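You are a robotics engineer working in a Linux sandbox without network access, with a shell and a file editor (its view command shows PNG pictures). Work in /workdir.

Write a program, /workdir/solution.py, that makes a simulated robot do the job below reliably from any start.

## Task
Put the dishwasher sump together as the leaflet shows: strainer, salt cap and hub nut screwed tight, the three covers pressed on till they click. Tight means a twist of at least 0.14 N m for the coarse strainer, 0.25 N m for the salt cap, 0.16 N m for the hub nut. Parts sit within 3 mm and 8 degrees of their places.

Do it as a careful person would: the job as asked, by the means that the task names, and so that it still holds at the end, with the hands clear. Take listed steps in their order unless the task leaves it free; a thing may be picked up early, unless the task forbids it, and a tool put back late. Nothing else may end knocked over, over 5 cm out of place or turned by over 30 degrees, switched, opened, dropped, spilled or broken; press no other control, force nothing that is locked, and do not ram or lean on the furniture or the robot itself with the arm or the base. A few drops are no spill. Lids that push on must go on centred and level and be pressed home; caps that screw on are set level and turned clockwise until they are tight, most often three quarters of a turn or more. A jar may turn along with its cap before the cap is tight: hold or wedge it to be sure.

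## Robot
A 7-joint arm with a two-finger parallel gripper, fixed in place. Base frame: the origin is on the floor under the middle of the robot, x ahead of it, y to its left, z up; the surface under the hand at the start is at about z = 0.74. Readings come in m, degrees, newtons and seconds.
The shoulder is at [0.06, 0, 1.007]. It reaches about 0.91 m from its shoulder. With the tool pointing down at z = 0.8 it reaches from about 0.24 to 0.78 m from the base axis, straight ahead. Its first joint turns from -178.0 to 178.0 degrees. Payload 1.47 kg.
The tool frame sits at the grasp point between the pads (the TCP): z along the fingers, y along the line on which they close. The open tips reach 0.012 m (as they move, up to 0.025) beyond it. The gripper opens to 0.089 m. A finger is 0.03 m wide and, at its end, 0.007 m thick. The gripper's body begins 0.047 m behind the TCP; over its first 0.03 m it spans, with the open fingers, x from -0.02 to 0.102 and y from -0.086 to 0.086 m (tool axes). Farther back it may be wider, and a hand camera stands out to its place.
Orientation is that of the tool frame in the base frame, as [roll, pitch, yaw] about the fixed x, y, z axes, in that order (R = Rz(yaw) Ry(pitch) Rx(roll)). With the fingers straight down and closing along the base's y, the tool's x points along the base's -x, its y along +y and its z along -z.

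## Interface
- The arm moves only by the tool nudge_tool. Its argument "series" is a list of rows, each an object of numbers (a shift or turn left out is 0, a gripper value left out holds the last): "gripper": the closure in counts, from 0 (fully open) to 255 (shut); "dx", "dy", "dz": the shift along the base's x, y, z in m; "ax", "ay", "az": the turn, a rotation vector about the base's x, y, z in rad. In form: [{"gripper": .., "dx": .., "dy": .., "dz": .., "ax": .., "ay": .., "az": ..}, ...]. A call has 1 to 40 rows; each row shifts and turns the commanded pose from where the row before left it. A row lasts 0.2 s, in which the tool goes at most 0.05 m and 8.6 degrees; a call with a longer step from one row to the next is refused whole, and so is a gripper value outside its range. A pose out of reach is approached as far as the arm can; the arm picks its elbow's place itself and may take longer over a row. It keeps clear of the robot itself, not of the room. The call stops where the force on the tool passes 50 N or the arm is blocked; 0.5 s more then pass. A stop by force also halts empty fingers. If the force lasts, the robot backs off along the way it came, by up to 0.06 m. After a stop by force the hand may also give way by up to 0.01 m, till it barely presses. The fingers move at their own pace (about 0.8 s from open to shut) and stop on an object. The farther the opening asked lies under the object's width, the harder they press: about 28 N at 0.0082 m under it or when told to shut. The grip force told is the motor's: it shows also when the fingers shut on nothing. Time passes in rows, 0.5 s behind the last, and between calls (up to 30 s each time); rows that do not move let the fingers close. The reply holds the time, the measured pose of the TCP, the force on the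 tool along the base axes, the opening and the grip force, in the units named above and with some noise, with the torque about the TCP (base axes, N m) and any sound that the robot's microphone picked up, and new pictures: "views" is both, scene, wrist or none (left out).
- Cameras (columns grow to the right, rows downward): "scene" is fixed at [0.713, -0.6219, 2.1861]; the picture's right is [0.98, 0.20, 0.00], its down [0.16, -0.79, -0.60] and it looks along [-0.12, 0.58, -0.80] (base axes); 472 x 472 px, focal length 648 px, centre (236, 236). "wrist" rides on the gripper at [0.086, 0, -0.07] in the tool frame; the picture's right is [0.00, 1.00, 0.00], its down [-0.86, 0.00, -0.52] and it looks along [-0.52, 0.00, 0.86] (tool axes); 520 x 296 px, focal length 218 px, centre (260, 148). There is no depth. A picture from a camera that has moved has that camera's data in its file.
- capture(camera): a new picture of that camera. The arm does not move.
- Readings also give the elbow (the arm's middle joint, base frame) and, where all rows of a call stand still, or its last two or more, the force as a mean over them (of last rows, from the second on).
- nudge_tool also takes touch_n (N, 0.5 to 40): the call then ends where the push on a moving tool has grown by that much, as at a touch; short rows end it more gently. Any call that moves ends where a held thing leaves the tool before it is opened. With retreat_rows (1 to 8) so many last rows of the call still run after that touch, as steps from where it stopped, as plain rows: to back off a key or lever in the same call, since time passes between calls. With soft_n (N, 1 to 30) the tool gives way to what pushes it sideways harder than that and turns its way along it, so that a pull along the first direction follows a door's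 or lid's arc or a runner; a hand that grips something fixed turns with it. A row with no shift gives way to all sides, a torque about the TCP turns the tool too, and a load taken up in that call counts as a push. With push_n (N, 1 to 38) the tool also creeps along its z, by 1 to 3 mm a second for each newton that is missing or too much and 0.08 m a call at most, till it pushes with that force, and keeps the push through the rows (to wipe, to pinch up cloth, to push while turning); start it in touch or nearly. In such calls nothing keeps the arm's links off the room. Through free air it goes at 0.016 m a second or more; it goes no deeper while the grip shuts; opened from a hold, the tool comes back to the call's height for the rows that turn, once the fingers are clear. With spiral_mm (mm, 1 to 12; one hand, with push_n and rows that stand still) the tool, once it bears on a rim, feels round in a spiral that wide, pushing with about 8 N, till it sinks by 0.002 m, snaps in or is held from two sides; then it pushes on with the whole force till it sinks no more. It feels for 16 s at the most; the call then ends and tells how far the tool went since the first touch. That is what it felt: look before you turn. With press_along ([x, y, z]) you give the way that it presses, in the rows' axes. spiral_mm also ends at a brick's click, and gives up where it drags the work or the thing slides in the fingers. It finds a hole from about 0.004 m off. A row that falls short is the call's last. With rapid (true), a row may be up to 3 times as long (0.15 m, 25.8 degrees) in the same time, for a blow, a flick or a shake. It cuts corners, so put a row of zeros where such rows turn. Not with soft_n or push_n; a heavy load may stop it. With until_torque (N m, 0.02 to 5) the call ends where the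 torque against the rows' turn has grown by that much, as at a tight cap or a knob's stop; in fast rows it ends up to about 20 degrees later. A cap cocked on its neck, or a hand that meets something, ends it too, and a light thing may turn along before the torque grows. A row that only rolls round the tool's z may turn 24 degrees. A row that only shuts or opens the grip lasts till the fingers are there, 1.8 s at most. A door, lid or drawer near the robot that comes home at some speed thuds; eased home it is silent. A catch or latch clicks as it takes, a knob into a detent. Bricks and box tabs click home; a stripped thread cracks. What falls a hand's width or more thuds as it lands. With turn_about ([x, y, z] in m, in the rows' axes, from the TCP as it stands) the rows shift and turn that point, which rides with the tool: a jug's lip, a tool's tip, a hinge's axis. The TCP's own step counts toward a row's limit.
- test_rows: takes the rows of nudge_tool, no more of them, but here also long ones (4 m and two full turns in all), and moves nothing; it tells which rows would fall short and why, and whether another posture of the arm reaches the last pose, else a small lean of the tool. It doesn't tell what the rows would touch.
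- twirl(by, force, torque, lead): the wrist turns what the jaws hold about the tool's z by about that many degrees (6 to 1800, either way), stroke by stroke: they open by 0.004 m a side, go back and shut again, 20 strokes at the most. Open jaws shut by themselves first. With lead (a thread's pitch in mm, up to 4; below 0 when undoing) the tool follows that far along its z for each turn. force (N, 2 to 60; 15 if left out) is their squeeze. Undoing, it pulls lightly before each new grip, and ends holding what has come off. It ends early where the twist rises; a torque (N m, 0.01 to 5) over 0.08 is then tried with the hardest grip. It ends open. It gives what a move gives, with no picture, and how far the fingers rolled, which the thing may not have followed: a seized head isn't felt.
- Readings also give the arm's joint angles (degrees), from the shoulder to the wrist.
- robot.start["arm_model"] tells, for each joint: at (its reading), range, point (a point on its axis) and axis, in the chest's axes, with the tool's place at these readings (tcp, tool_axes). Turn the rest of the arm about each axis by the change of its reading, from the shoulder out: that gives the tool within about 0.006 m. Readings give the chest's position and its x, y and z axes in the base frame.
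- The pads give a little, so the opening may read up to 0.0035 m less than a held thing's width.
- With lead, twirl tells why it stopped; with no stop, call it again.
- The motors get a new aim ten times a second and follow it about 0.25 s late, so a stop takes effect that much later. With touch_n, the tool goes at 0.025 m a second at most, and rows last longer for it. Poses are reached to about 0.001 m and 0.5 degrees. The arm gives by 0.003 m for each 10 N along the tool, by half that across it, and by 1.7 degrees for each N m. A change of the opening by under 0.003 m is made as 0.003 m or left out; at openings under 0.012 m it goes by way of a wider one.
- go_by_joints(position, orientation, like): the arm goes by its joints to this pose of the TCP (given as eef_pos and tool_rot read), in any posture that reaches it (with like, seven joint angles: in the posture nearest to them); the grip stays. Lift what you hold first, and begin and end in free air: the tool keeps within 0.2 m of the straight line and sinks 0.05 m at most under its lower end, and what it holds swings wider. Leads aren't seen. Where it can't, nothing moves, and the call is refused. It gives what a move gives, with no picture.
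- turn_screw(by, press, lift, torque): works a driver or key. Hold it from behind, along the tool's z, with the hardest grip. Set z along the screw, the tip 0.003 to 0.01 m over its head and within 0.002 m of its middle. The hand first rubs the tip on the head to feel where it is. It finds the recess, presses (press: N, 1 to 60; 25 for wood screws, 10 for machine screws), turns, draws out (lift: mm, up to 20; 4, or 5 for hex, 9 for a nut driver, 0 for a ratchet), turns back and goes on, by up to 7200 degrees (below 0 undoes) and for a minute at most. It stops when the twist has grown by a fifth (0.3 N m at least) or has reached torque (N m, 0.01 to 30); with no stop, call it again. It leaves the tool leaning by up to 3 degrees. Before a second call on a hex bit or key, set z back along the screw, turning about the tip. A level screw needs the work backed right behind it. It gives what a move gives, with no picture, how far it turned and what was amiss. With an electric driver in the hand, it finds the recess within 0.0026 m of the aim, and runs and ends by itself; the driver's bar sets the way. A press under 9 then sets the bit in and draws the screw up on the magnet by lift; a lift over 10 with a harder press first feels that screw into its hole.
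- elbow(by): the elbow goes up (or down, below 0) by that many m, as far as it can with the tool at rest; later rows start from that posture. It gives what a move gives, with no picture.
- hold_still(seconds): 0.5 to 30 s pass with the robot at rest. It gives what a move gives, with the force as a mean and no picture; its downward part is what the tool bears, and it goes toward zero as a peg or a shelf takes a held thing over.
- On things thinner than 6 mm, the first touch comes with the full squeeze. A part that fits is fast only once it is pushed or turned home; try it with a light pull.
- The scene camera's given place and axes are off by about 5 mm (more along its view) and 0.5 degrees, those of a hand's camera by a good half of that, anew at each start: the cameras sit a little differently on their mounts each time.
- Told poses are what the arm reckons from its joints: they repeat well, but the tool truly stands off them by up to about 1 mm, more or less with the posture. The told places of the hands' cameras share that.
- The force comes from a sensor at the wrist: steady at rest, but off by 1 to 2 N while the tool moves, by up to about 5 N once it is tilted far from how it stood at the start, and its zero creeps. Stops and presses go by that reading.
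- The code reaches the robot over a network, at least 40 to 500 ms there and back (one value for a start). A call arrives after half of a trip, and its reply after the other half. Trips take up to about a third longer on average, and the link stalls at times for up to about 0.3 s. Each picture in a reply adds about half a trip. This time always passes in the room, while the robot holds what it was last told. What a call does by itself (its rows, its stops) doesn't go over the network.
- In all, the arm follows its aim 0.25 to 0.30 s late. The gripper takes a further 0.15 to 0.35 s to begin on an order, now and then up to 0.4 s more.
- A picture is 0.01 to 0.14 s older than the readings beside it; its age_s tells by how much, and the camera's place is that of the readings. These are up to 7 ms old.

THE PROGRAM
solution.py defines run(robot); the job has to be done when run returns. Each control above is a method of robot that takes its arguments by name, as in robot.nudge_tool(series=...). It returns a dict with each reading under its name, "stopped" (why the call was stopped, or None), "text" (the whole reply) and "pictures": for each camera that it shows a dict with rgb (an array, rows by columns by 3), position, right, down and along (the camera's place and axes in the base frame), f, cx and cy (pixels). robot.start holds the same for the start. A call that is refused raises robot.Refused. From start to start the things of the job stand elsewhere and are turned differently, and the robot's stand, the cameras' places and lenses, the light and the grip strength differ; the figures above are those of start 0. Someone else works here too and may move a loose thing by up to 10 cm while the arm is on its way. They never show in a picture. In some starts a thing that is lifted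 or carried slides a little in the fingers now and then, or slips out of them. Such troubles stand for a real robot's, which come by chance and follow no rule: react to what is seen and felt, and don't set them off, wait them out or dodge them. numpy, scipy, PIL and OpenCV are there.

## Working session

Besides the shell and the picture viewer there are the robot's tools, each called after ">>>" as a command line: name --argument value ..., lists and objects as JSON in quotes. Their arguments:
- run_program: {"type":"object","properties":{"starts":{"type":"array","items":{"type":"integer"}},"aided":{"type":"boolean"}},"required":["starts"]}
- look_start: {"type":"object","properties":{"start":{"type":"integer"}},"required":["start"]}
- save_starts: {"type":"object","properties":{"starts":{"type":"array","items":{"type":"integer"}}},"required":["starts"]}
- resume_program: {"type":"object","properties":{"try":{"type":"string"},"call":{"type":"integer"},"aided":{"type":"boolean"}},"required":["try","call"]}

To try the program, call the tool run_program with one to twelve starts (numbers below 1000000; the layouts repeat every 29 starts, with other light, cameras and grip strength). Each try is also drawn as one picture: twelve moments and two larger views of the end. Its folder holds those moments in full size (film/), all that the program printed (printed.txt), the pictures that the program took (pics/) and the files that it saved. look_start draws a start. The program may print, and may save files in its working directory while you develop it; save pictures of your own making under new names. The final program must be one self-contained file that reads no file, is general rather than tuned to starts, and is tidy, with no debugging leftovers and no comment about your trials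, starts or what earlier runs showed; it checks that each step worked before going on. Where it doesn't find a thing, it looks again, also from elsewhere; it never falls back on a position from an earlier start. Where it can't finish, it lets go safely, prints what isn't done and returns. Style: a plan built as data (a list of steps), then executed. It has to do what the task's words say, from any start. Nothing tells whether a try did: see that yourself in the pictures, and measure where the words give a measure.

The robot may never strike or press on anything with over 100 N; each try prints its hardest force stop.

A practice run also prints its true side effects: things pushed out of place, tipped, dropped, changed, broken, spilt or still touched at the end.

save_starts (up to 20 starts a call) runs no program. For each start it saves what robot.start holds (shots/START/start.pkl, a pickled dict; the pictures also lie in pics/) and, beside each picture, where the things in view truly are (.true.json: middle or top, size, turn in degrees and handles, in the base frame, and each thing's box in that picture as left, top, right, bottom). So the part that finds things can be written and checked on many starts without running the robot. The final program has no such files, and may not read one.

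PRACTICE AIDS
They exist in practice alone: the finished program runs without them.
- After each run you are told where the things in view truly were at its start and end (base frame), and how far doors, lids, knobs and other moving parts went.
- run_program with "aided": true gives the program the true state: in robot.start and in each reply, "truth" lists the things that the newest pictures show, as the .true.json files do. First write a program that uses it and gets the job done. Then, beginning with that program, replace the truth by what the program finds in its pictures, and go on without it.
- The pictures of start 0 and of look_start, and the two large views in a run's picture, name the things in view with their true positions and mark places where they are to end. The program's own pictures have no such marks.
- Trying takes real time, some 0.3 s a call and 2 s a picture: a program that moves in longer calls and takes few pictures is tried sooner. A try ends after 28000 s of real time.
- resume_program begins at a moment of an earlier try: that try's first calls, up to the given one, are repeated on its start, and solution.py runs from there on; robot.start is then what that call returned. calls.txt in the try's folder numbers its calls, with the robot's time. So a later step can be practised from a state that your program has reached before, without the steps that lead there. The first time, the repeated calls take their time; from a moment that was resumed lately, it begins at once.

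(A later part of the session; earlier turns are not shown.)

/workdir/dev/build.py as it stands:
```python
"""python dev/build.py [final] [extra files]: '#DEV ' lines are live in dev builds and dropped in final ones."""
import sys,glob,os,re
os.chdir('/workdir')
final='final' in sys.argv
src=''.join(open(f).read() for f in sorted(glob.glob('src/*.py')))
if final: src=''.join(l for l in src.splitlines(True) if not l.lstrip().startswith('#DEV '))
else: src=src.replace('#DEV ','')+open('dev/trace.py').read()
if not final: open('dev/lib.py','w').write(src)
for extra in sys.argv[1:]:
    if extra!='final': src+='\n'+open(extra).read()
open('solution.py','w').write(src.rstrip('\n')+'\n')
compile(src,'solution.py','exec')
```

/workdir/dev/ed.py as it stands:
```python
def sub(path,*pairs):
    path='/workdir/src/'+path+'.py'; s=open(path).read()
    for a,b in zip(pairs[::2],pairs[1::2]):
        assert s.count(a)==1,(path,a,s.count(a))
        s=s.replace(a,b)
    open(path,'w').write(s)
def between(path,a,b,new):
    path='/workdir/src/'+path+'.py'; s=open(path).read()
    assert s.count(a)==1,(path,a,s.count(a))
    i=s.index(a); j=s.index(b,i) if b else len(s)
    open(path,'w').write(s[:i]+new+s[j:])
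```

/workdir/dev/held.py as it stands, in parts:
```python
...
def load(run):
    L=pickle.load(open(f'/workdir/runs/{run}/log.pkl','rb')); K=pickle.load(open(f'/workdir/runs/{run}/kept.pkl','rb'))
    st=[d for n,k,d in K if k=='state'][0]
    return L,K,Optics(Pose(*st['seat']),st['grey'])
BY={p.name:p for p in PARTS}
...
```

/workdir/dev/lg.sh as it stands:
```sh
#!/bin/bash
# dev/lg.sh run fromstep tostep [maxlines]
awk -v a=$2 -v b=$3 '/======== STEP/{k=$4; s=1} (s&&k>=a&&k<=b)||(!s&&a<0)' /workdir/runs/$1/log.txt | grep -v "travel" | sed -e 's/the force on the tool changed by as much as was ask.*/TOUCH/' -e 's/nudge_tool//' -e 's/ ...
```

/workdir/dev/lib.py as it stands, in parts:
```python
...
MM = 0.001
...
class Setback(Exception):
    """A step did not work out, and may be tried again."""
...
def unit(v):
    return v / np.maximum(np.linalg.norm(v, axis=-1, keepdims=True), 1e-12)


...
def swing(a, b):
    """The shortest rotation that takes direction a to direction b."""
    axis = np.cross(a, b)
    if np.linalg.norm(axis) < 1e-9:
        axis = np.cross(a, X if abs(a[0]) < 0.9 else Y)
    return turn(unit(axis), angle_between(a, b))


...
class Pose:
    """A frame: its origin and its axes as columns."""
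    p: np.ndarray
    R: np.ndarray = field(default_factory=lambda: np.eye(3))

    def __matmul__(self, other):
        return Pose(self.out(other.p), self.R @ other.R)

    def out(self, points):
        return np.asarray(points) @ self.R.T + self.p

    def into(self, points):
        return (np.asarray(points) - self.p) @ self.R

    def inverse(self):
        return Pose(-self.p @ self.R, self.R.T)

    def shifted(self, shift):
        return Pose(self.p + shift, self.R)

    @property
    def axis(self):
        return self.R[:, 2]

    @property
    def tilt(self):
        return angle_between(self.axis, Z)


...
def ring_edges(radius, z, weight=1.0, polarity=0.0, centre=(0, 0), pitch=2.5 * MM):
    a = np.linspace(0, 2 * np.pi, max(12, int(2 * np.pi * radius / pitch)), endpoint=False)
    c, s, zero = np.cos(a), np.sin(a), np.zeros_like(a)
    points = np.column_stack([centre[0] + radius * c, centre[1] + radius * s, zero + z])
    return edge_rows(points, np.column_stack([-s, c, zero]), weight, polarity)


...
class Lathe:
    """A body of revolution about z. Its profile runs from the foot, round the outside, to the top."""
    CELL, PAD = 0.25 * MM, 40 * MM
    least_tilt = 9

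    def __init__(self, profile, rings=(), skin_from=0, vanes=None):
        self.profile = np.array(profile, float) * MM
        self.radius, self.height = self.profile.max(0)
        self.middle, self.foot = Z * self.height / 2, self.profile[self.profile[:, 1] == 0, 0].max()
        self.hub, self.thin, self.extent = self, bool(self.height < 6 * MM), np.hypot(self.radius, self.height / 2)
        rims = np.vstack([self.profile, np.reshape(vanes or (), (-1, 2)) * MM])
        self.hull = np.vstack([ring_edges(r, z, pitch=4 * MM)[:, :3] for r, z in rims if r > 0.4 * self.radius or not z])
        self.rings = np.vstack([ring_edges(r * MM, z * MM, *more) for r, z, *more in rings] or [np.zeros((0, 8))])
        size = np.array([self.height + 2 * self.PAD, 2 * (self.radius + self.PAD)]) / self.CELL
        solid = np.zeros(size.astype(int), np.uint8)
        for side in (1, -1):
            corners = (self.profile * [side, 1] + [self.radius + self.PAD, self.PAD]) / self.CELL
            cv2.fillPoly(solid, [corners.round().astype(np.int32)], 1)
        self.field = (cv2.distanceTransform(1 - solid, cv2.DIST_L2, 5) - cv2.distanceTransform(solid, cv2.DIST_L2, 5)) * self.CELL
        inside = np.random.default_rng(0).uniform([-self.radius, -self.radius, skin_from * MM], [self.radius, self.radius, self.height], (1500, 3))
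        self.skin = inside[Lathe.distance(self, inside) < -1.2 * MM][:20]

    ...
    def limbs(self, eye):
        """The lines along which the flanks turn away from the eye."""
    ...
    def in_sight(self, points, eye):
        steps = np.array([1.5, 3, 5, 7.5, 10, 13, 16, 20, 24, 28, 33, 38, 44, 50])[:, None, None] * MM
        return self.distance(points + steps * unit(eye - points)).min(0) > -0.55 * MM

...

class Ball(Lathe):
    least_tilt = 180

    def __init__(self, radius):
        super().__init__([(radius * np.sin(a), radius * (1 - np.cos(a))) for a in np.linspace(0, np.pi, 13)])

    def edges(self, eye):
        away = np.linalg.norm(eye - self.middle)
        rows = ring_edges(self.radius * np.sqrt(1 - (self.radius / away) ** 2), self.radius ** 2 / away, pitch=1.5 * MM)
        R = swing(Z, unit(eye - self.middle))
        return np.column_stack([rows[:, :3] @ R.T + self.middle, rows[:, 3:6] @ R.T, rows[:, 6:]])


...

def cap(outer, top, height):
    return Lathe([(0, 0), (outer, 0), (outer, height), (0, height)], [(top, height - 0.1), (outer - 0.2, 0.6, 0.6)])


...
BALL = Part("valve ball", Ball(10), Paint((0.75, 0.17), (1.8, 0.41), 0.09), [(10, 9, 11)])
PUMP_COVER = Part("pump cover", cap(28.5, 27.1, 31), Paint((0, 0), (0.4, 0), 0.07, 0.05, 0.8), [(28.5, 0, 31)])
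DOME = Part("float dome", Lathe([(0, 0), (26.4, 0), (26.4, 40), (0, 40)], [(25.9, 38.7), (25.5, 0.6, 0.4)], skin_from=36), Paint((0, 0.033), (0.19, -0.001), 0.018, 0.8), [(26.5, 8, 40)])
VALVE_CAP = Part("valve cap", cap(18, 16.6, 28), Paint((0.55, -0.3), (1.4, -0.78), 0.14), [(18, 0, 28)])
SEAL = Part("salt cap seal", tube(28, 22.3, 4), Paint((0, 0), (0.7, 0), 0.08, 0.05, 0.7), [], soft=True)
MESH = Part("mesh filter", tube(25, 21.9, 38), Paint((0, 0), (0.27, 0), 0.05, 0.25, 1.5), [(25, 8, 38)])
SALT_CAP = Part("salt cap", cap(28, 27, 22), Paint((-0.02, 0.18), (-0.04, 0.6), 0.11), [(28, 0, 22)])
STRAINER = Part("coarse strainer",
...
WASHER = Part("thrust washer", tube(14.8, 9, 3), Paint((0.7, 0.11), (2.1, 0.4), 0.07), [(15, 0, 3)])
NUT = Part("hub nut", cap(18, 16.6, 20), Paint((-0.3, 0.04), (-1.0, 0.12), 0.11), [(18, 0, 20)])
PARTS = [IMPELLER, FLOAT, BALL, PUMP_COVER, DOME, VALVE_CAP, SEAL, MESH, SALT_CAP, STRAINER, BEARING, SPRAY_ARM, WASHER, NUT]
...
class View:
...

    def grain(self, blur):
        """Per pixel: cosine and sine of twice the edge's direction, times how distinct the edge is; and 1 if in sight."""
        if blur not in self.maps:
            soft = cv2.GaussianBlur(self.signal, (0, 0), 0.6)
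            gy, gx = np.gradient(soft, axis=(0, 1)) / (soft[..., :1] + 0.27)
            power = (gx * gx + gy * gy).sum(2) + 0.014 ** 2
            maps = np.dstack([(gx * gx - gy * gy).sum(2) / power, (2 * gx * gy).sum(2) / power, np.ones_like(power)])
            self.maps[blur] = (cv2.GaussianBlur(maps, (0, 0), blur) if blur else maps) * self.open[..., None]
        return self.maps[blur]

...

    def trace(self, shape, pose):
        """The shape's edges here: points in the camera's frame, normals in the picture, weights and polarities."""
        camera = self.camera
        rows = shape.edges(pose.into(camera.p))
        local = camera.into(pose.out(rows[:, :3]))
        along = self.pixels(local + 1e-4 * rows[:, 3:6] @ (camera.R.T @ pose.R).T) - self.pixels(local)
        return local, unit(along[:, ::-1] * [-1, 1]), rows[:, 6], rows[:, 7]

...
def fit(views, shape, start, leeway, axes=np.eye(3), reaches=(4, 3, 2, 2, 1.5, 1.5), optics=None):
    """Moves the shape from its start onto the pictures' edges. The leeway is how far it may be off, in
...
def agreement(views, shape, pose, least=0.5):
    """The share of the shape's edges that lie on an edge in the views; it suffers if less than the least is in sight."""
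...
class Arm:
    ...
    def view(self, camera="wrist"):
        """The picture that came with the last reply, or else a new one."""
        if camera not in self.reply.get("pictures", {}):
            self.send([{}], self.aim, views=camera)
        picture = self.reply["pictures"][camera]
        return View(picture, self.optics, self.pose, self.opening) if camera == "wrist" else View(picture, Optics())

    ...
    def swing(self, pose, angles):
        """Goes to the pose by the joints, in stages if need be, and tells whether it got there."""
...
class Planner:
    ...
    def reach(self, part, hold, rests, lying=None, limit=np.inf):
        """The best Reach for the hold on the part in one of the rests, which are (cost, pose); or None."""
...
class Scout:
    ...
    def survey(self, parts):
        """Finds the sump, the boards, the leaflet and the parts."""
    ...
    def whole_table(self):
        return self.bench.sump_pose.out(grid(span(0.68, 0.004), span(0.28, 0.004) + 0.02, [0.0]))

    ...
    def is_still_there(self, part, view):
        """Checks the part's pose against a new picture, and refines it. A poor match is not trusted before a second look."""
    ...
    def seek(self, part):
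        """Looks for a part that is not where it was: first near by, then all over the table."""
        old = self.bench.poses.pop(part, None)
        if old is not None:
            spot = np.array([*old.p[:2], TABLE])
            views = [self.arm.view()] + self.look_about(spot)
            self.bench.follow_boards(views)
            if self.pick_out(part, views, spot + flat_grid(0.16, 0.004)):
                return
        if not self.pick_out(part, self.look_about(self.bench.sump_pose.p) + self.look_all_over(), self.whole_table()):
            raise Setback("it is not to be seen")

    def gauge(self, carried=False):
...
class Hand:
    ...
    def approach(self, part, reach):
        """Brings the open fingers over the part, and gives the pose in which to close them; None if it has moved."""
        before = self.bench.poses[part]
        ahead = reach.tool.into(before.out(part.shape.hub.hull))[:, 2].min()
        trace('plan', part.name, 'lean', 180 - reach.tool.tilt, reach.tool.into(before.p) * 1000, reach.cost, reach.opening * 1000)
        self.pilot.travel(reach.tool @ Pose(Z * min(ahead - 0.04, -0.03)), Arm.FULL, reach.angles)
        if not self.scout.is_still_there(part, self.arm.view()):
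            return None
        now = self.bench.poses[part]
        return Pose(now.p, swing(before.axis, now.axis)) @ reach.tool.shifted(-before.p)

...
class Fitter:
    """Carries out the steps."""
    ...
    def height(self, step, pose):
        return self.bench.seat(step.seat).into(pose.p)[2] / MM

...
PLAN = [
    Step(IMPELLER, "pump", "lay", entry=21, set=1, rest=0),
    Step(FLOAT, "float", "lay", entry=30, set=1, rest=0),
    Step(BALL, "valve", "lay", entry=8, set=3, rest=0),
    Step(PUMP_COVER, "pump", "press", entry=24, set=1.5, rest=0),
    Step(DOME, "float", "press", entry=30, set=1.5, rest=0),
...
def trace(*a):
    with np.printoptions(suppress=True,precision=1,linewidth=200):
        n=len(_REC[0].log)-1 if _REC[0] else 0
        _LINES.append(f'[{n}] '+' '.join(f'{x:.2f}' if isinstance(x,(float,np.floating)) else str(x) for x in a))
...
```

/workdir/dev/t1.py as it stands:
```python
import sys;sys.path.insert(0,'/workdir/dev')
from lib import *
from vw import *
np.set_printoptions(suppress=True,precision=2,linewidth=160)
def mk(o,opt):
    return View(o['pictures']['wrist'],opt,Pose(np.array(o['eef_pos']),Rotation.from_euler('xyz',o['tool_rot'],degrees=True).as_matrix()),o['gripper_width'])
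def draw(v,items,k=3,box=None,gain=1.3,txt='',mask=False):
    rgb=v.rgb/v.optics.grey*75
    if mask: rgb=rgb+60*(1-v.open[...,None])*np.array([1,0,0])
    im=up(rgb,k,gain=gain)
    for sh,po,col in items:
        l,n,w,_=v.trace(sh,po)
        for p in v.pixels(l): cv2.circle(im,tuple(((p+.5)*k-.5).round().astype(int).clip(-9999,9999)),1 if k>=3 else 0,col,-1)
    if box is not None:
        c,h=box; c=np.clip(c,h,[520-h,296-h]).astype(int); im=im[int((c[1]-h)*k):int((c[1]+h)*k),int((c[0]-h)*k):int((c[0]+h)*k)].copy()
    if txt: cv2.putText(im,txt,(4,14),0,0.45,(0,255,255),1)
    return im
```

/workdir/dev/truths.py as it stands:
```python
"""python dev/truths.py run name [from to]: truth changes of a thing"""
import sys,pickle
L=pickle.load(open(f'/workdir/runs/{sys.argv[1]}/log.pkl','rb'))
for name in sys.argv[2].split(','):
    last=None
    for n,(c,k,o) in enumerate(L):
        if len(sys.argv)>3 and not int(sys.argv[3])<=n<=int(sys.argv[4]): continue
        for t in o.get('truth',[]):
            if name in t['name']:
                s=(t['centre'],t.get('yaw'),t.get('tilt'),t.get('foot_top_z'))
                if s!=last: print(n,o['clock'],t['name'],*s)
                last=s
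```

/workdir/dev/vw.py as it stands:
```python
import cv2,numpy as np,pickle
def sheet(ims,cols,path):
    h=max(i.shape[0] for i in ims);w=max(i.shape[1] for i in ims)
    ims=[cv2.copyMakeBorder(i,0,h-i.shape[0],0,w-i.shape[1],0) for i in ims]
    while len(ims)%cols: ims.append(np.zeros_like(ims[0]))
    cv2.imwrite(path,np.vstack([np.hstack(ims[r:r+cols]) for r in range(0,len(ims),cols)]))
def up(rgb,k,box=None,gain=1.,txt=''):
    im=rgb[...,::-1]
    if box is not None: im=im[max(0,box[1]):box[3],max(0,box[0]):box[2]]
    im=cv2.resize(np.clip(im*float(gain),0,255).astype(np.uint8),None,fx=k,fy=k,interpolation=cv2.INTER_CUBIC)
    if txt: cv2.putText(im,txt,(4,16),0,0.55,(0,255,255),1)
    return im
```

```bash
cd /workdir; python - <<'E'
import sys; sys.path.insert(0,'dev')
from ed import *
sub('b_shapes','''class Ball(Lathe):''','''class Cap(Lathe):
    """A cylinder with a rounded brow. That shows where it turns out of sight, and halfway round on the side that faces the eye."""

    def __init__(self, radius, height, bevel):
        super().__init__([(0, 0), (radius, 0), (radius, height), (0, height)], [(radius - 0.2, 0.6, 0.6)])
        self.bevel = bevel * MM

    def edges(self, eye):
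        brow = ring_edges(self.radius - self.bevel, self.height - self.bevel)
        out, way = unit(brow[:, :3] * [1, 1, 0]), eye - brow[:, :3]
        rise = np.arctan2(-(way * out).sum(1), way[:, 2])[:, None]
        rise = np.where(rise > 0, np.minimum(rise, np.pi / 2), np.minimum(-2 * rise, np.pi / 4))
        brow[:, :3] += self.bevel * (np.cos(rise) * out + np.sin(rise) * Z)
        return np.vstack([super().edges(eye), brow[self.in_sight(brow[:, :3], eye) | (way[:, 2] > 0)]])


class Ball(Lathe):''')
E
python dev/build.py dev/rec.py >/dev/null; cat dev/held.py | head -30
cat > dev/caps.py <<'E'
"""python dev/caps.py runs: compare cap models on close looks of standing caps"""
import sys;sys.path.insert(0,'/workdir/dev')
from held import *
inst={}
names={'pump cover':(28.5,31),'valve cap':(18,28),'salt cap':(28,22),'hub nut':(18,20)}
for run in sys.argv[1:]:
    L,K,opt=load(run)
    for n,k,d in K:
        if k!='gauge' or d['name'] not in names or L[n][1].get('series',[{}])[0].get('gripper')!=255: continue
        t=[t for t in L[n][2]['truth'] if t['name']==d['name']]
        if not t or t[0]['tilt']>1: continue
        pose=Pose(*d['before']); floor=t[0]['foot_top_z'][0]
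        if floor>0.77: continue
        vs=[mk(L[m][2],opt) for m in range(n-3,n) if 'wrist' in L[m][2].get('pictures',{})]
        inst.setdefault(d['name'],[]).append((vs[-1:],Pose(np.array([*pose.p[:2],floor]),swing(pose.axis,Z)@pose.R)))
for name,I in inst.items():
    R,H=names[name]; print(name,len(I))
    for lab,sh in [('old',BY[name].shape)]+[(f'{dr} {b}',Cap(R+dr,H,b)) for dr in (0,-0.3) for b in (1,1.5,2,2.5,3)]:
        A=[];Zs=[]
        for vs,p in I:
            q=fit(vs,sh,p,(3,3,0,0,0,0)); A.append(agreement(vs,sh,q)); Zs.append((fit(vs,sh,q,(5,5,3,7,7,5)).p[2]-p.p[2])*1e3)
        print(f'   {lab:9} agree {np.mean(A):.3f} min {np.min(A):.2f}  dz {np.mean(Zs):+.2f} sd {np.std(Zs):.2f} max {np.max(np.abs(Zs)):.1f}')
E
python dev/caps.py 039_start{87,93,97,100,101,103,104} 037_start{65,70,66,82,61,63,64,67} 2>&1 | tail -50
```

```text
"""python dev/held.py run n,n,.. : held part with its model at the expected pose"""
import sys;sys.path.insert(0,'/workdir/dev')
from t1 import *
def load(run):
    L=pickle.load(open(f'/workdir/runs/{run}/log.pkl','rb')); K=pickle.load(open(f'/workdir/runs/{run}/kept.pkl','rb'))
    st=[d for n,k,d in K if k=='state'][0]
    return L,K,Optics(Pose(*st['seat']),st['grey'])
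BY={p.name:p for p in PARTS}
if __name__=='__main__':
    ims=[]
    for run,ns in zip(sys.argv[1::2],sys.argv[2::2]):
        L,K,opt=load(run)
        for n in map(int,ns.split(',')):
            d=[d for m,k,d in K if m==n and k=='gauge'][0]; v=mk(L[n][2],opt); part=BY[d['name']]; pose=Pose(*d['before'])
            ims.append(draw(v,[(part.shape,pose,(0,255,255))],2.5,(v.project(pose.out(part.shape.middle)),75),gain=1.6,txt=f'{n}'))
    sheet(ims,4,'/workdir/v/a.png')
pump cover 15
   old       agree 0.908 min 0.88  dz -0.24 sd 0.21 max 0.5
   0 1       agree 0.756 min 0.59  dz -1.08 sd 0.34 max 2.1
   0 1.5     agree 0.782 min 0.69  dz -0.66 sd 0.22 max 1.0
   0 2       agree 0.779 min 0.73  dz -0.31 sd 0.22 max 0.6
   0 2.5     agree 0.805 min 0.74  dz +0.04 sd 0.22 max 0.5
   0 3       agree 0.831 min 0.79  dz +0.35 sd 0.26 max 0.8
   -0.3 1    agree 0.842 min 0.80  dz -0.00 sd 0.37 max 1.1
   -0.3 1.5  agree 0.787 min 0.75  dz +0.35 sd 0.38 max 0.9
   -0.3 2    agree 0.778 min 0.74  dz +0.71 sd 0.39 max 1.3
   -0.3 2.5  agree 0.776 min 0.72  dz +1.06 sd 0.39 max 1.6
   -0.3 3    agree 0.762 min 0.71  dz +1.40 sd 0.36 max 2.0
valve cap 15
   old       agree 0.903 min 0.85  dz -0.32 sd 0.27 max 0.9
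   0 1       agree 0.761 min 0.67  dz -1.83 sd 0.34 max 2.6
   0 1.5     agree 0.764 min 0.70  dz -1.42 sd 0.32 max 2.1
   0 2       agree 0.790 min 0.76  dz -0.96 sd 0.32 max 1.7
   0 2.5     agree 0.830 min 0.80  dz -0.52 sd 0.30 max 1.2
   0 3       agree 0.865 min 0.83  dz -0.09 sd 0.29 max 0.8
   -0.3 1    agree 0.803 min 0.77  dz -0.25 sd 0.33 max 1.0
   -0.3 1.5  agree 0.795 min 0.78  dz +0.22 sd 0.31 max 0.6
   -0.3 2    agree 0.811 min 0.75  dz +0.67 sd 0.34 max 1.1
   -0.3 2.5  agree 0.827 min 0.76  dz +1.11 sd 0.30 max 1.5
   -0.3 3    agree 0.818 min 0.74  dz +1.51 sd 0.34 max 2.0
salt cap 11
   old       agree 0.743 min 0.60  dz -0.01 sd 1.01 max 2.7
   0 1       agree 0.758 min 0.68  dz -1.48 sd 0.38 max 2.0
   0 1.5     agree 0.776 min 0.67  dz -1.00 sd 0.44 max 1.7
   0 2       agree 0.786 min 0.70  dz -0.49 sd 0.42 max 1.2
   0 2.5     agree 0.789 min 0.69  dz +0.06 sd 0.24 max 0.5
   0 3       agree 0.802 min 0.72  dz +0.47 sd 0.24 max 0.9
   -0.3 1    agree 0.807 min 0.72  dz -0.12 sd 0.51 max 1.0
   -0.3 1.5  agree 0.782 min 0.70  dz +0.32 sd 0.47 max 1.2
   -0.3 2    agree 0.763 min 0.68  dz +0.89 sd 0.29 max 1.5
   -0.3 2.5  agree 0.755 min 0.71  dz +1.32 sd 0.31 max 2.1
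   -0.3 3    agree 0.752 min 0.70  dz +1.45 sd 0.72 max 2.4
hub nut 14
   old       agree 0.721 min 0.42  dz +0.83 sd 1.95 max 5.1
   0 1       agree 0.775 min 0.65  dz -1.89 sd 0.36 max 2.4
   0 1.5     agree 0.779 min 0.65  dz -1.40 sd 0.37 max 2.0
   0 2       agree 0.786 min 0.63  dz -0.92 sd 0.39 max 1.5
   0 2.5     agree 0.798 min 0.67  dz -0.52 sd 0.32 max 1.1
   0 3       agree 0.813 min 0.71  dz -0.02 sd 0.34 max 0.8
   -0.3 1    agree 0.821 min 0.70  dz -0.01 sd 0.52 max 1.2
   -0.3 1.5  agree 0.801 min 0.67  dz +0.39 sd 0.49 max 1.7
   -0.3 2    agree 0.798 min 0.70  dz +0.79 sd 0.43 max 1.8
   -0.3 2.5  agree 0.791 min 0.73  dz +1.24 sd 0.42 max 2.3
   -0.3 3    agree 0.782 min 0.74  dz +1.67 sd 0.46 max 2.8
```

```bash
cd /workdir; python - <<'E'
import sys; sys.path.insert(0,'dev')
from ed import *
between('b_shapes','class Cap(Lathe):','class Ball(Lathe):','''class Cap(Lathe):
    """A cylinder with a chamfered top. The chamfer's lower edge shows where it makes the outline, its upper edge elsewhere."""

    def __init__(self, radius, height, inset=1.4, drop=2.0, lo=-0.1):
        super().__init__([(0, 0), (radius, 0), (radius, height), (0, height)], [(radius - 0.2, 0.6, 0.6)])
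        self.inset, self.drop, self.lo = inset * MM, drop * MM, lo

    def edges(self, eye):
        brow = ring_edges(self.radius - self.inset, self.height - 0.1 * MM)
        out, way = unit(brow[:, :3] * [1, 1, 0]), eye - brow[:, :3]
        slant = -(way * out).sum(1) / way[:, 2]
        outline = (way[:, 2] > 0) & (slant > self.lo) & (slant < self.inset / self.drop)
        brow[outline, :3] += self.inset * out[outline] - self.drop * Z
        return np.vstack([super().edges(eye), brow[self.in_sight(brow[:, :3], eye)]])


''')
s=open('dev/caps.py').read()
s=s.replace("[(f'{dr} {b}',Cap(R+dr,H,b)) for dr in (0,-0.3) for b in (1,1.5,2,2.5,3)]","[(f'{dr} {a} {b} {lo}',Cap(R+dr,H,a+dr,b,lo)) for dr,a,b,lo in ((0,1.4,1.5,-.1),(0,1.4,2,-.1),(0,1.4,3,-.1),(-.2,1.4,1.5,-.1),(-.2,1.4,2,-.1),(-.2,1.4,3,-.1),(-.2,1.4,2,0.),(-.2,1.4,2,-.2),(-.2,1.6,2,-.1))]").replace('lab:9','lab:20')
open('dev/caps.py','w').write(s)
E
python dev/build.py dev/rec.py >/dev/null; python dev/caps.py 039_start{87,93,97,100,101,103,104} 037_start{65,70,66,82,61,63,64,67} 2>&1 | tail -50
```

```text
pump cover 15
   old                  agree 0.908 min 0.88  dz -0.24 sd 0.21 max 0.5
   0 1.4 1.5 -0.1       agree 0.951 min 0.89  dz -0.30 sd 0.21 max 0.6
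   0 1.4 2 -0.1         agree 0.946 min 0.90  dz -0.18 sd 0.24 max 0.6
   0 1.4 3 -0.1         agree 0.928 min 0.89  dz -0.13 sd 0.24 max 0.5
   -0.2 1.4 1.5 -0.1    agree 0.949 min 0.91  dz +0.36 sd 0.23 max 0.9
   -0.2 1.4 2 -0.1      agree 0.934 min 0.90  dz +0.42 sd 0.27 max 1.0
   -0.2 1.4 3 -0.1      agree 0.917 min 0.88  dz +0.43 sd 0.25 max 1.0
   -0.2 1.4 2 0.0       agree 0.935 min 0.90  dz +0.40 sd 0.27 max 0.9
   -0.2 1.4 2 -0.2      agree 0.923 min 0.89  dz +0.46 sd 0.26 max 1.0
   -0.2 1.6 2 -0.1      agree 0.917 min 0.87  dz +0.56 sd 0.25 max 1.1
valve cap 15
   old                  agree 0.903 min 0.85  dz -0.32 sd 0.27 max 0.9
   0 1.4 1.5 -0.1       agree 0.947 min 0.89  dz -0.52 sd 0.30 max 1.3
   0 1.4 2 -0.1         agree 0.943 min 0.89  dz -0.32 sd 0.28 max 1.1
   0 1.4 3 -0.1         agree 0.923 min 0.87  dz -0.26 sd 0.28 max 0.9
   -0.2 1.4 1.5 -0.1    agree 0.952 min 0.94  dz +0.43 sd 0.30 max 0.8
   -0.2 1.4 2 -0.1      agree 0.936 min 0.92  dz +0.53 sd 0.29 max 0.9
   -0.2 1.4 3 -0.1      agree 0.921 min 0.90  dz +0.54 sd 0.31 max 0.9
   -0.2 1.4 2 0.0       agree 0.937 min 0.92  dz +0.50 sd 0.29 max 0.8
   -0.2 1.4 2 -0.2      agree 0.937 min 0.92  dz +0.56 sd 0.31 max 0.9
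   -0.2 1.6 2 -0.1      agree 0.918 min 0.90  dz +0.78 sd 0.29 max 1.1
salt cap 11
   old                  agree 0.743 min 0.60  dz -0.01 sd 1.01 max 2.7
   0 1.4 1.5 -0.1       agree 0.887 min 0.82  dz -0.42 sd 0.19 max 0.7
   0 1.4 2 -0.1         agree 0.884 min 0.81  dz -0.13 sd 0.23 max 0.4
   0 1.4 3 -0.1         agree 0.872 min 0.79  dz +0.13 sd 0.47 max 1.3
   -0.2 1.4 1.5 -0.1    agree 0.887 min 0.83  dz +0.36 sd 0.27 max 1.0
   -0.2 1.4 2 -0.1      agree 0.872 min 0.80  dz +0.58 sd 0.32 max 1.4
   -0.2 1.4 3 -0.1      agree 0.848 min 0.73  dz +0.77 sd 0.60 max 2.4
   -0.2 1.4 2 0.0       agree 0.850 min 0.73  dz +0.56 sd 0.34 max 1.3
   -0.2 1.4 2 -0.2      agree 0.879 min 0.81  dz +0.63 sd 0.34 max 1.4
   -0.2 1.6 2 -0.1      agree 0.863 min 0.79  dz +0.65 sd 0.30 max 1.4
hub nut 14
   old                  agree 0.721 min 0.42  dz +0.83 sd 1.95 max 5.1
   0 1.4 1.5 -0.1       agree 0.863 min 0.77  dz -0.92 sd 0.33 max 1.6
   0 1.4 2 -0.1         agree 0.859 min 0.71  dz -0.53 sd 0.32 max 1.0
   0 1.4 3 -0.1         agree 0.857 min 0.74  dz -0.15 sd 0.49 max 1.0
   -0.2 1.4 1.5 -0.1    agree 0.884 min 0.81  dz +0.23 sd 0.38 max 1.0
   -0.2 1.4 2 -0.1      agree 0.867 min 0.77  dz +0.48 sd 0.42 max 1.6
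   -0.2 1.4 3 -0.1      agree 0.848 min 0.76  dz +0.85 sd 0.77 max 2.4
   -0.2 1.4 2 0.0       agree 0.835 min 0.50  dz +0.56 sd 0.44 max 1.6
   -0.2 1.4 2 -0.2      agree 0.877 min 0.77  dz +0.51 sd 0.46 max 1.6
   -0.2 1.6 2 -0.1      agree 0.852 min 0.75  dz +0.63 sd 0.41 max 1.6
```

```bash
cd /workdir; python - <<'E'
import sys; sys.path.insert(0,'dev')
from ed import *
between('b_shapes','class Cap(Lathe):','class Ball(Lathe):','')
sub('b_shapes','''    """A body of revolution about z. Its profile runs from the foot, round the outside, to the top."""''',
'''    """A body of revolution about z. Its profile runs from the foot, round the outside, to the top.
    A chamfer at the top is given as its outer radius, its inner radius and its height."""''',
'skin_from=0, vanes=None):','skin_from=0, vanes=None, chamfer=None):',
'''        self.profile = np.array(profile, float) * MM
''','''        self.profile, self.chamfer = np.array(profile, float) * MM, chamfer
''',
'''    def edges(self, eye):
        rows = np.vstack([self.rings, self.limbs(eye)])
''','''    def brow(self, eye):
        """The chamfer's lower edge where that makes the outline, and its upper edge elsewhere."""
        outer, inner, drop = np.multiply(self.chamfer, MM)
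        rows = ring_edges(inner, self.height - 0.1 * MM)
        out, way = unit(rows[:, :3] * [1, 1, 0]), eye - rows[:, :3]
        inward = -(way * out).sum(1)
        outline = (inward > -0.1 * way[:, 2]) & (inward < (outer - inner) / drop * way[:, 2])
        rows[outline, :3] += (outer - inner) * out[outline] - drop * Z
        return rows

    def edges(self, eye):
        rows = np.vstack([self.rings, self.limbs(eye)] + ([self.brow(eye)] if self.chamfer else []))
''')
sub('c_parts','''def cap(outer, top, height):
    return Lathe([(0, 0), (outer, 0), (outer, height), (0, height)], [(top, height - 0.1), (outer - 0.2, 0.6, 0.6)])''',
'''def cap(radius, height):
    return Lathe([(0, 0), (radius, 0), (radius, height), (0, height)], [(radius - 0.25, 0.6, 0.6)], chamfer=(radius - 0.1, radius - 1.45, 1.4))''',
'cap(28.5, 27.1, 31)','cap(28.5, 31)','cap(18, 16.6, 28)','cap(18, 28)','cap(28, 27, 22)','cap(28, 22)','cap(18, 16.6, 20)','cap(18, 20)')
s=open('dev/caps.py').read()
s=s.replace("'hub nut':(18,20)}","'hub nut':(18,20),'float dome':0,'coarse strainer':0}").replace("R,H=names[name]; ","")
i=s.index("    for lab,sh in"); j=s.index("\n",i)
s=s[:i]+'''    V=[]
    if name=='float dome': V=[(str(c),Lathe([(0, 0), (26.4, 0), (26.4, 40), (0, 40)], [(25.5, 0.6, 0.4)], skin_from=36,chamfer=c)) for c in ((26.3,25,1.4),(26.2,25.3,1.4),(26.2,24.6,1.8),(26,25,1))]
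    if name=='coarse strainer': V=[(str(c),Lathe([(0, 0), (20.5, 0), (20.5, 38), (25, 38), (25, 42), (16.7, 42), (16.7, 56), (0, 56)],[(20.4, 0.3), (16, 0), (24.9, 38, 0.6), (24.8, 41.7), (16.7, 42, 0.3)],chamfer=c)) for c in ((16.6,14.4,1.4),(16,14.5,1.4),(15.9,14.5,1.4),(16.3,14.8,1.4))]
    for lab,sh in [('now',BY[name].shape)]+V:'''+s[j:]
open('dev/caps.py','w').write(s)
E
python dev/build.py dev/rec.py >/dev/null; python dev/caps.py 039_start{87,93,97,100,101,103,104} 037_start{65,70,66,82,61,63,64,67} 2>&1 | tail -50
```

```text
pump cover 15
   now                  agree 0.950 min 0.88  dz -0.15 sd 0.21 max 0.5
float dome 14
   now                  agree 0.683 min 0.56  dz +0.87 sd 0.60 max 2.0
   (26.3, 25, 1.4)      agree 0.691 min 0.58  dz -0.02 sd 0.68 max 1.5
   (26.2, 25.3, 1.4)    agree 0.658 min 0.53  dz -0.08 sd 0.88 max 2.6
   (26.2, 24.6, 1.8)    agree 0.666 min 0.56  dz +0.89 sd 0.40 max 1.8
   (26, 25, 1)          agree 0.666 min 0.53  dz +0.35 sd 0.61 max 1.3
valve cap 15
   now                  agree 0.948 min 0.90  dz -0.35 sd 0.30 max 1.1
salt cap 11
   now                  agree 0.890 min 0.83  dz -0.23 sd 0.21 max 0.5
coarse strainer 13
   now                  agree 0.661 min 0.62  dz -2.00 sd 0.30 max 2.6
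   (16.6, 14.4, 1.4)    agree 0.596 min 0.56  dz -3.44 sd 0.20 max 3.9
   (16, 14.5, 1.4)      agree 0.630 min 0.60  dz -2.76 sd 0.22 max 3.2
   (15.9, 14.5, 1.4)    agree 0.636 min 0.60  dz -2.61 sd 0.23 max 3.1
   (16.3, 14.8, 1.4)    agree 0.587 min 0.55  dz -3.24 sd 0.22 max 3.7
hub nut 14
   now                  agree 0.869 min 0.78  dz -0.68 sd 0.25 max 1.1
```

```bash
cd /workdir; python - <<'E'
import sys; sys.path.insert(0,'dev')
from ed import *
sub('k_job','''        if not self.scout.is_still_there(part, self.arm.view()):
            return None
''','''        if not self.scout.is_still_there(part, self.arm.view()):
            self.planner.failed.append(reach.tool)
            return None
''')
sub('j_scout','''self.whole_table()):
            raise Setback("it is not to be seen")''','''self.whole_table()):
            self.bench.misses.clear()
            raise Setback("it is not to be seen")''')
E
dev/lg.sh 041_start88 11 12 45 | cut -c1-170; python dev/truths.py 041_start88 "spray arm" 160 215 | cut -c1-200 | head -12
```

```text
[166] ======== STEP 11 spray arm clock 724.90
[166] plan spray arm lean 37.50 [-13.5 0. 29.6] 3.11 88.00
[169] close look spray arm 0.74 [-1.1 2.9 0.9] 6.20 0.00
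[171] {'touch_n': 4} -> [825.4 -146.9 802.7] F [0.0, 0.1, -0.1] Tz 0.02 w 88.40 0.10 ['out of reach, approached as far as the arm can: row 5 (row 5: the arm is stretched;
[171] SETBACK spray arm the fingers met something
[179] board 1.36 1.37 [-0.6 -0.2 -0.] 0.21
[179] seen spray arm 0.68 [839.4 -133. 752.] 0.00
[179] plan spray arm lean 45.00 [29.3 -9.2 58.2] 1.70 74.40
[181] close look spray arm 0.74 [0.4 1. 0.] 0.00 0.00
[184] gripped [-0.5 0.5 0.3] 30.80 30.40 27.60 [-0.4 0.1 0.2]
[185] lifted True [0.1 -0.2 -0.9]
[186] REFUSED go_by_joints it found no way there; nothing moved
[198] board 1.41 1.42 [1. 0.3 -0.] 0.30
[198] seen spray arm 0.65 [383. 358.3 764.5] 8.35
[198] plan spray arm lean 8.35 [-0. -0. 28.4] 0.15 88.00
[200] close look spray arm 0.74 [-0.4 -0. 1.6] 9.01 8.35
[203] gripped [0.1 -0.2 -0.] 44.00 44.00 27.40 [-0.1 0.4 0.2]
[203] gauge spray arm 0.72 [0.8 0.6 0.1] [0. 0.7 -0.6] 
[204] lifted True [-0. -0. -1.]
[207] gauge spray arm 0.69 [0.3 0.7 1.8] [0. 0.6 0.] 
[207] sump now 0.81 [-0.1 0.1 -0.] -0.24
[209] down spray arm 68.21 [0.1 -0.] [-0.2 0.2 -0.2]
[212] sump now 0.82 [-0.2 -0.1 -0.] 0.12
[212] ON SEAT spray arm 0.73 0.73 [0.4 -0.3 69.] 1.05
[212] ======== STEP 12 thrust washer clock 829.00
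[212] plan thrust washer lean 15.00 [-4.4 -0. 22.1] 0.85 44.00
[214] close look thrust washer 0.79 [-1.1 0.9 0.] 0.00 0.00
[217] gripped [-0.7 0.1 -0.4] 30.00 30.00 27.80 [-0.4 0. 0.2]
[217] gauge thrust washer 0.67 [-0.6 0.2 0.] [0. 0.3 0.1] 
[218] lifted True [-0.4 -0.1 0.1]
[221] gauge thrust washer 0.65 [0. 0. 0.4] [0. 0.3 0.1] 
[221] sump now 0.78 [0.8 0.2 0.] 0.02
[223] down thrust washer 93.78 [0.4 -0.2] [-0.1 -0.2 -0.]
[226] sump now 0.77 [-0.3 -0.1 0.] 0.00
[226] ON SEAT thrust washer 0.84 0.84 [0.6 -0.7 87.6] 2.97
160 711.0 spray arm [0.841, -0.133, 0.761] 60.0 0 [0.752, 0.77]
168 730.2 spray arm board [0.833, 0.019, 0.752] -47.0 0 [0.74, 0.764]
169 731.8 spray arm [0.841, -0.133, 0.761] 60.0 0 [0.752, 0.77]
169 731.8 spray arm board [0.833, 0.019, 0.752] -47.0 0 [0.74, 0.764]
170 733.3 spray arm [0.841, -0.133, 0.761] 60.0 0 [0.752, 0.77]
170 733.3 spray arm board [0.833, 0.019, 0.752] -47.0 0 [0.74, 0.764]
171 735.0 spray arm [0.841, -0.133, 0.761] 60.0 0 [0.752, 0.77]
171 735.0 spray arm board [0.833, 0.019, 0.752] -47.0 0 [0.74, 0.764]
172 736.2 spray arm [0.841, -0.133, 0.761] 60.0 0 [0.752, 0.77]
172 736.2 spray arm board [0.833, 0.019, 0.752] -47.0 0 [0.74, 0.764]
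173 737.8 spray arm [0.841, -0.133, 0.761] 60.0 0 [0.752, 0.77]
173 737.8 spray arm board [0.833, 0.019, 0.752] -47.0 0 [0.74, 0.764]
```

```bash
cd /workdir; grep -n "\.rgb\|\.colour\|\.maps\|\.grain(\|\.signal" src/*.py | cut -c1-170; cat src/f_bench.py
```

```text
src/d_vision.py:34:        self.rgb = cv2.GaussianBlur(np.asarray(picture["rgb"], np.float32), (0, 0), 0.6)
src/d_vision.py:35:        balanced = ((self.rgb + 2) / (optics.grey + 2)).astype(np.float32)
src/d_vision.py:36:        self.signal = balanced @ self.OPPONENT.T * np.float32([1, 1.2, 2])
src/d_vision.py:37:        self.colour = np.dstack([self.signal[..., 0], np.log(cv2.GaussianBlur(balanced, (0, 0), 0.7)) @ self.OPPONENT[1:].T])
src/d_vision.py:38:        self.open = np.zeros(self.rgb.shape[:2], np.uint8)
src/d_vision.py:40:        self.maps, self.seated = {}, (None, None)
src/d_vision.py:62:        self.maps = {}
src/d_vision.py:73:        if blur not in self.maps:
src/d_vision.py:74:            soft = cv2.GaussianBlur(self.signal, (0, 0), 0.6)
src/d_vision.py:78:            self.maps[blur] = (cv2.GaussianBlur(maps, (0, 0), blur) if blur else maps) * self.open[..., None]
src/d_vision.py:79:        return self.maps[blur]
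src/d_vision.py:83:        if paint not in self.maps:
src/d_vision.py:84:            self.maps[paint] = np.dstack([paint.likeness(self.colour) * self.open, self.open]).astype(np.float16)
src/d_vision.py:85:        return self.maps[paint]
src/d_vision.py:99:        line = cv2.remap(self.signal, at[..., 0], at[..., 1], cv2.INTER_CUBIC, borderMode=cv2.BORDER_REPLICATE)
src/d_vision.py:124:            found = view.look_up(view.grain(blur), view.pixels(np.float32(local.T) + np.float32(shifts @ view.camera.R)[:, None]))
src/d_vision.py:199:            grain = view.look_up(view.grain(0), uv + offset[:, None] * normals)
src/f_bench.py:20:    light = view.rgb.mean(2) + 4
src/f_bench.py:21:    tint = np.log(view.rgb + 4) - np.log(light)[..., None]
src/j_scout.py:39:        arm.optics.grey = np.median(view.look_up(view.rgb, view.project(plate))[view.shows(plate)], 0)

# ------------------------------------------------------------------ finding the furniture

def rectangles_in(inside, around, half, step):
    """Where a map of likeness shows a rectangle, as (score, row, column, yaw), the best first."""
    size = 2 * round(0.24 / step) + 1
    scores = []
    for yaw in range(0, 180, 5):
        d = (np.abs(flat_grid(0.24, step) @ turn(Z, yaw))[:, :2] - half).max(1).reshape(size, size)
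        core, rim = (m / m.sum() for m in (d < 0, (d > 0.005) & (d < 0.04)))
        scores.append(cv2.filter2D(inside, -1, core - rim) + cv2.filter2D(around, -1, rim))
    best, yaws = np.max(scores, 0), 5 * np.argmax(scores, 0)
    peaks = np.argwhere(best == ndimage.maximum_filter(best, round(0.2 / step)))
    return sorted(((best[i, j], i, j, yaws[i, j]) for i, j in peaks), reverse=True)


def plate_guesses(view, chain):
    """Places where the scene picture shows a grey plate of the sump's size, the likeliest first."""
    points = flat_grid(0.9, 0.01).reshape(181, 181, 3) + [*chain.shoulder[:2], TABLE + Sump.PLATE]
    light = view.rgb.mean(2) + 4
    tint = np.log(view.rgb + 4) - np.log(light)[..., None]
    colourful = np.linalg.norm(tint - np.median(tint[light > np.percentile(light, 60)], 0), axis=2)
    light /= np.percentile(light, 75)
    grey = np.interp(colourful, [0.23, 0.33], [1, 0]) * np.interp(light, [0.25, 0.35, 0.7, 0.85], [0, 1, 1, 0])
    grey, pale = (view.look_up(m * view.open, view.project(points)) for m in (grey, np.interp(light, [0.65, 0.85], [0, 0.3])))
    found = [points[i, j] for score, i, j, _ in rectangles_in(grey, pale, Sump.HALF, 0.01) if score > 0.25]
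    return [point for point in found if 0.35 < chain.radius(point) < 0.75][:3]


def sump_in(view, sump, near):
    """The sump's pose in a picture from above, or None."""
    poses = [Pose(np.array([near[0], near[1], TABLE]), turn(Z, yaw)) for yaw in range(0, 360, 4)]
    rough = search([view], sump, poses, flat_grid(0.15, 0.005), play=2 * MM)
    fits = [fit([view], sump, pose, (10, 10, 3, 0, 0, 4)) for _, pose in rough[:10]]
    best = max(fits, key=lambda pose: agreement([view], sump, pose))
    return best if agreement([view], sump, best) > 0.5 else None


def board_merit(views, board, pose):
    """How well the board's edges show, with wood inside them and none outside."""
    inside, outside = (tinted(views, WOOD, pose.out(outline_edges(rectangle(*np.add(Board.HALF, more), Board.THICK), pitch=10 * MM)[:, :3]), np.zeros((1, 3)))[0]
                       for more in (-6 * MM, 12 * MM))
    return agreement(views, board, pose) + inside - outside


def board_near(views, board, rough):
    poses = [rough @ Pose(np.zeros(3), turn(Z, yaw)) for yaw in span(8, 1)]
    found = [pose for half in (0.01, 0.03) for _, pose in search(views, board, poses, flat_grid(half, 0.002), 1.5 * MM)[:3]]
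    return max((fit(views, board, pose, (4, 4, 0, 0, 0, 2), reaches=(3, 2, 2, 1.5)) for pose in found), key=lambda pose: board_merit(views, board, pose))


def boards_in(views, sump_pose):
    """The two boards, as (Board, pose); the one with the pegs is on the right."""
    points = flat_grid(0.8, 0.008) + [*sump_pose.p[:2], TABLE + Board.THICK]
    wood = tinted(views, WOOD, np.zeros((1, 3)), points).reshape(201, 201)
    boards = []
    for score, i, j, yaw in rectangles_in(wood, 0 * wood, Board.HALF, 0.008)[:2]:
        if score > 0.3:
            middle, yaw = points[201 * i + j] - Z * Board.THICK, yaw + 180 * (turn(Z, yaw)[:, 0] @ sump_pose.R[:, 0] < 0)
            board = Board(Board.PEGS if sump_pose.into(middle)[0] > 0 else Board.NEST)
            boards.append((board, board_near(views, board, Pose(middle, turn(Z, yaw)))))
    return boards


def leaflet_in(views, sump_pose):
    """The pose of the leaflet, which stands behind the sump."""
    poses = [sump_pose @ Pose(0.2 * Y, turn(Z, yaw)) for yaw in span(12, 1.5)]
    rough = search(views, Leaflet(), poses, flat_grid(0.07, 0.004), 2 * MM)
    fits = [fit(views, Leaflet(), pose, (8, 8, 2, 1, 0, 2)) for _, pose in rough[:4]]
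    return max(fits, key=lambda pose: agreement(views, Leaflet(), pose))
```

```bash
cd /workdir; python - <<'E'
import sys; sys.path.insert(0,'dev')
from ed import *
sub('d_vision','''        self.rgb = cv2.GaussianBlur(np.asarray(picture["rgb"], np.float32), (0, 0), 0.6)
        balanced = ((self.rgb + 2) / (optics.grey + 2)).astype(np.float32)
''','''        self.picture = picture["rgb"]
        balanced = ((self.rgb + 2) / (optics.grey + 2)).astype(np.float32)
''',
'''self.OPPONENT[1:].T])
        self.open = np.zeros(self.rgb.shape[:2], np.uint8)''','''self.OPPONENT[1:].T]).astype(np.float16)
        self.open = np.zeros(balanced.shape[:2], np.uint8)''',
'''    @property
    def camera(self):''','''    @property
    def rgb(self):
        return cv2.GaussianBlur(np.asarray(self.picture, np.float32), (0, 0), 0.6)

    @property
    def camera(self):''')
between('d_vision','    def grain(self, blur):','    def trace(self, shape, pose):','''    def kept(self, key, make):
        """The map of this key, 0 where out of sight; only the last few are kept."""
        found = self.maps.pop(key) if key in self.maps else (make() * self.open[..., None]).astype(np.float16)
        self.maps = dict([*self.maps.items(), (key, found)][-6:])
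        return found

    def grain(self, blur):
        """Per pixel: cosine and sine of twice the edge's direction, times how distinct the edge is; and 1."""
        def make():
            soft = cv2.GaussianBlur(self.signal, (0, 0), 0.6)
            gy, gx = np.gradient(soft, axis=(0, 1)) / (soft[..., :1] + 0.27)
            power = (gx * gx + gy * gy).sum(2) + 0.014 ** 2
            maps = np.dstack([(gx * gx - gy * gy).sum(2) / power, (2 * gx * gy).sum(2) / power, np.ones_like(power)])
            return cv2.GaussianBlur(maps, (0, 0), blur) if blur else maps

        return self.kept(blur, make)

    def likeness(self, paint):
        """Per pixel: how well its colour suits the paint; and 1."""
        return self.kept(paint, lambda: np.dstack([paint.likeness(np.float32(self.colour)), self.open]))

''')
E
python dev/build.py dev/rec.py; cat dev/t1.py | head -30; sed -n 1,40p dev/t_loc.py
```

```text
import sys;sys.path.insert(0,'/workdir/dev')
from lib import *
from vw import *
np.set_printoptions(suppress=True,precision=2,linewidth=160)
def mk(o,opt):
    return View(o['pictures']['wrist'],opt,Pose(np.array(o['eef_pos']),Rotation.from_euler('xyz',o['tool_rot'],degrees=True).as_matrix()),o['gripper_width'])
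def draw(v,items,k=3,box=None,gain=1.3,txt='',mask=False):
    rgb=v.rgb/v.optics.grey*75
    if mask: rgb=rgb+60*(1-v.open[...,None])*np.array([1,0,0])
    im=up(rgb,k,gain=gain)
    for sh,po,col in items:
        l,n,w,_=v.trace(sh,po)
        for p in v.pixels(l): cv2.circle(im,tuple(((p+.5)*k-.5).round().astype(int).clip(-9999,9999)),1 if k>=3 else 0,col,-1)
    if box is not None:
        c,h=box; c=np.clip(c,h,[520-h,296-h]).astype(int); im=im[int((c[1]-h)*k):int((c[1]+h)*k),int((c[0]-h)*k):int((c[0]+h)*k)].copy()
    if txt: cv2.putText(im,txt,(4,14),0,0.45,(0,255,255),1)
    return im
import sys;sys.path.insert(0,'/workdir/dev')
from data import *
import time
F=pickle.load(open('/workdir/dev/furn.pkl','rb'))
for run,L,T,opt,V,p,P in labelled(sys.argv[1].split(',') if len(sys.argv)>1 else None):
    f=[Pose(*a) for a in F[run]]; b=Bench(Sump(),p,f[:2],f[2]); t0=time.time(); s=run[4:]
    pts=p.out(grid(span(.68,.004),span(.28,.004)+.02,[0.]))
    for part in sorted(PARTS,key=lambda p:-np.hypot(*p.paint.rich)):
        m,q=b.locate(part,V,pts,.004); tq=P[part.name]; sh=part.shape
        if q is None: s+=f' {part.name}:NONE'; continue
        b.poses[part]=q
        e=np.linalg.norm(q.out(sh.middle)-tq.out(sh.middle))*1000; a=0 if part is BALL else angle_between(q.axis,tq.axis)
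        s+=f" {part.name.split()[-1][:4]}:{m:.2f}"+(f"[{e:.0f}mm {a:.0f}d T{tq.tilt:.0f} m{b.refined(part,V,tq)[0]:.2f}]" if e>1.5 or a>4 else '')
    print(s,f'{time.time()-t0:.0f}s',flush=True)
```

```bash
cd /workdir; cat > dev/replay.py <<'E'
"""python dev/replay.py runs: redo the survey on logged replies, compare with truth"""
import sys;sys.path.insert(0,'/workdir/dev')
from t1 import *
import lib,time,resource
for run in sys.argv[1:]:
    L=pickle.load(open(f'/workdir/runs/{run}/log.pkl','rb'))[:40]
    class R:
        start=L[0][2]; n=0
        class Refused(Exception): pass
        def __getattr__(s,name):
            def g(**k):
                s.n+=1; assert L[s.n][0]==name,(s.n,name); return L[s.n][2]
            return g
    r=R(); f=Fitter(r); t0=time.time(); f.scout.survey([s.part for s in PLAN])
    T={}
    for _,_,o in L[:r.n+1]:
        for t in o.get('truth',[]): T[t['name']]=t
    s=run[4:]
    for part in PARTS:
        q=f.bench.poses.get(part); t=T.get(part.name)
        if q is None or t is None: s+=f' {part.name}:{q is not None}/{t is not None}'; continue
        e=np.linalg.norm(q.out(part.shape.middle)-t['middle'])*1000; a=0 if part is BALL else abs(q.tilt-t['tilt'])
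        if e>3 or min(a,abs(180-a))>5: s+=f' {part.name}[{e:.0f}mm {q.tilt:.0f}/{t["tilt"]}]'
    print(s,f'{time.time()-t0:.0f}s',resource.getrusage(0).ru_maxrss//1024,'MB',flush=True)
E
python dev/replay.py 039_start{88,93,97,100,103,105} 2>&1 | tail
```

```text
Traceback (most recent call last):
  File "/workdir/dev/replay.py", line 22, in <module>
    e=np.linalg.norm(q.out(part.shape.middle)-t['middle'])*1000; a=0 if part is BALL else abs(q.tilt-t['tilt'])
                                              ~^^^^^^^^^^
KeyError: 'middle'
```

```bash
cd /workdir; cat dev/truths.py | tail -8; sed -i "s/t\['middle'\]/t['position']/" dev/replay.py; python - <<'E'
import pickle
L=pickle.load(open('/workdir/runs/039_start88/log.pkl','rb')); print(L[0][2]['truth'][1])
E
```

```text
    last=None
    for n,(c,k,o) in enumerate(L):
        if len(sys.argv)>3 and not int(sys.argv[3])<=n<=int(sys.argv[4]): continue
        for t in o.get('truth',[]):
            if name in t['name']:
                s=(t['centre'],t.get('yaw'),t.get('tilt'),t.get('foot_top_z'))
                if s!=last: print(n,o['clock'],t['name'],*s)
                last=s
{'name': 'valve ball', 'centre': [0.46, 0.552, 0.762], 'size': [0.02, 0.02, 0.02], 'yaw': -20.0, 'tilt': 0, 'foot_top_z': [0.752, 0.772]}
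```

```bash
cd /workdir; sed -i "s/t\['position'\]/t['centre']/" dev/replay.py; python dev/replay.py 039_start{88,93,97,100,103,105} 2>&1 | tail
```

```text
start88 30s 230 MB
start93 31s 250 MB
start97 29s 264 MB
start100 spray arm[3mm 20/20] thrust washer[3mm 0/0] hub nut[3mm 0/0] 29s 264 MB
start103 29s 270 MB
start105 31s 318 MB
```

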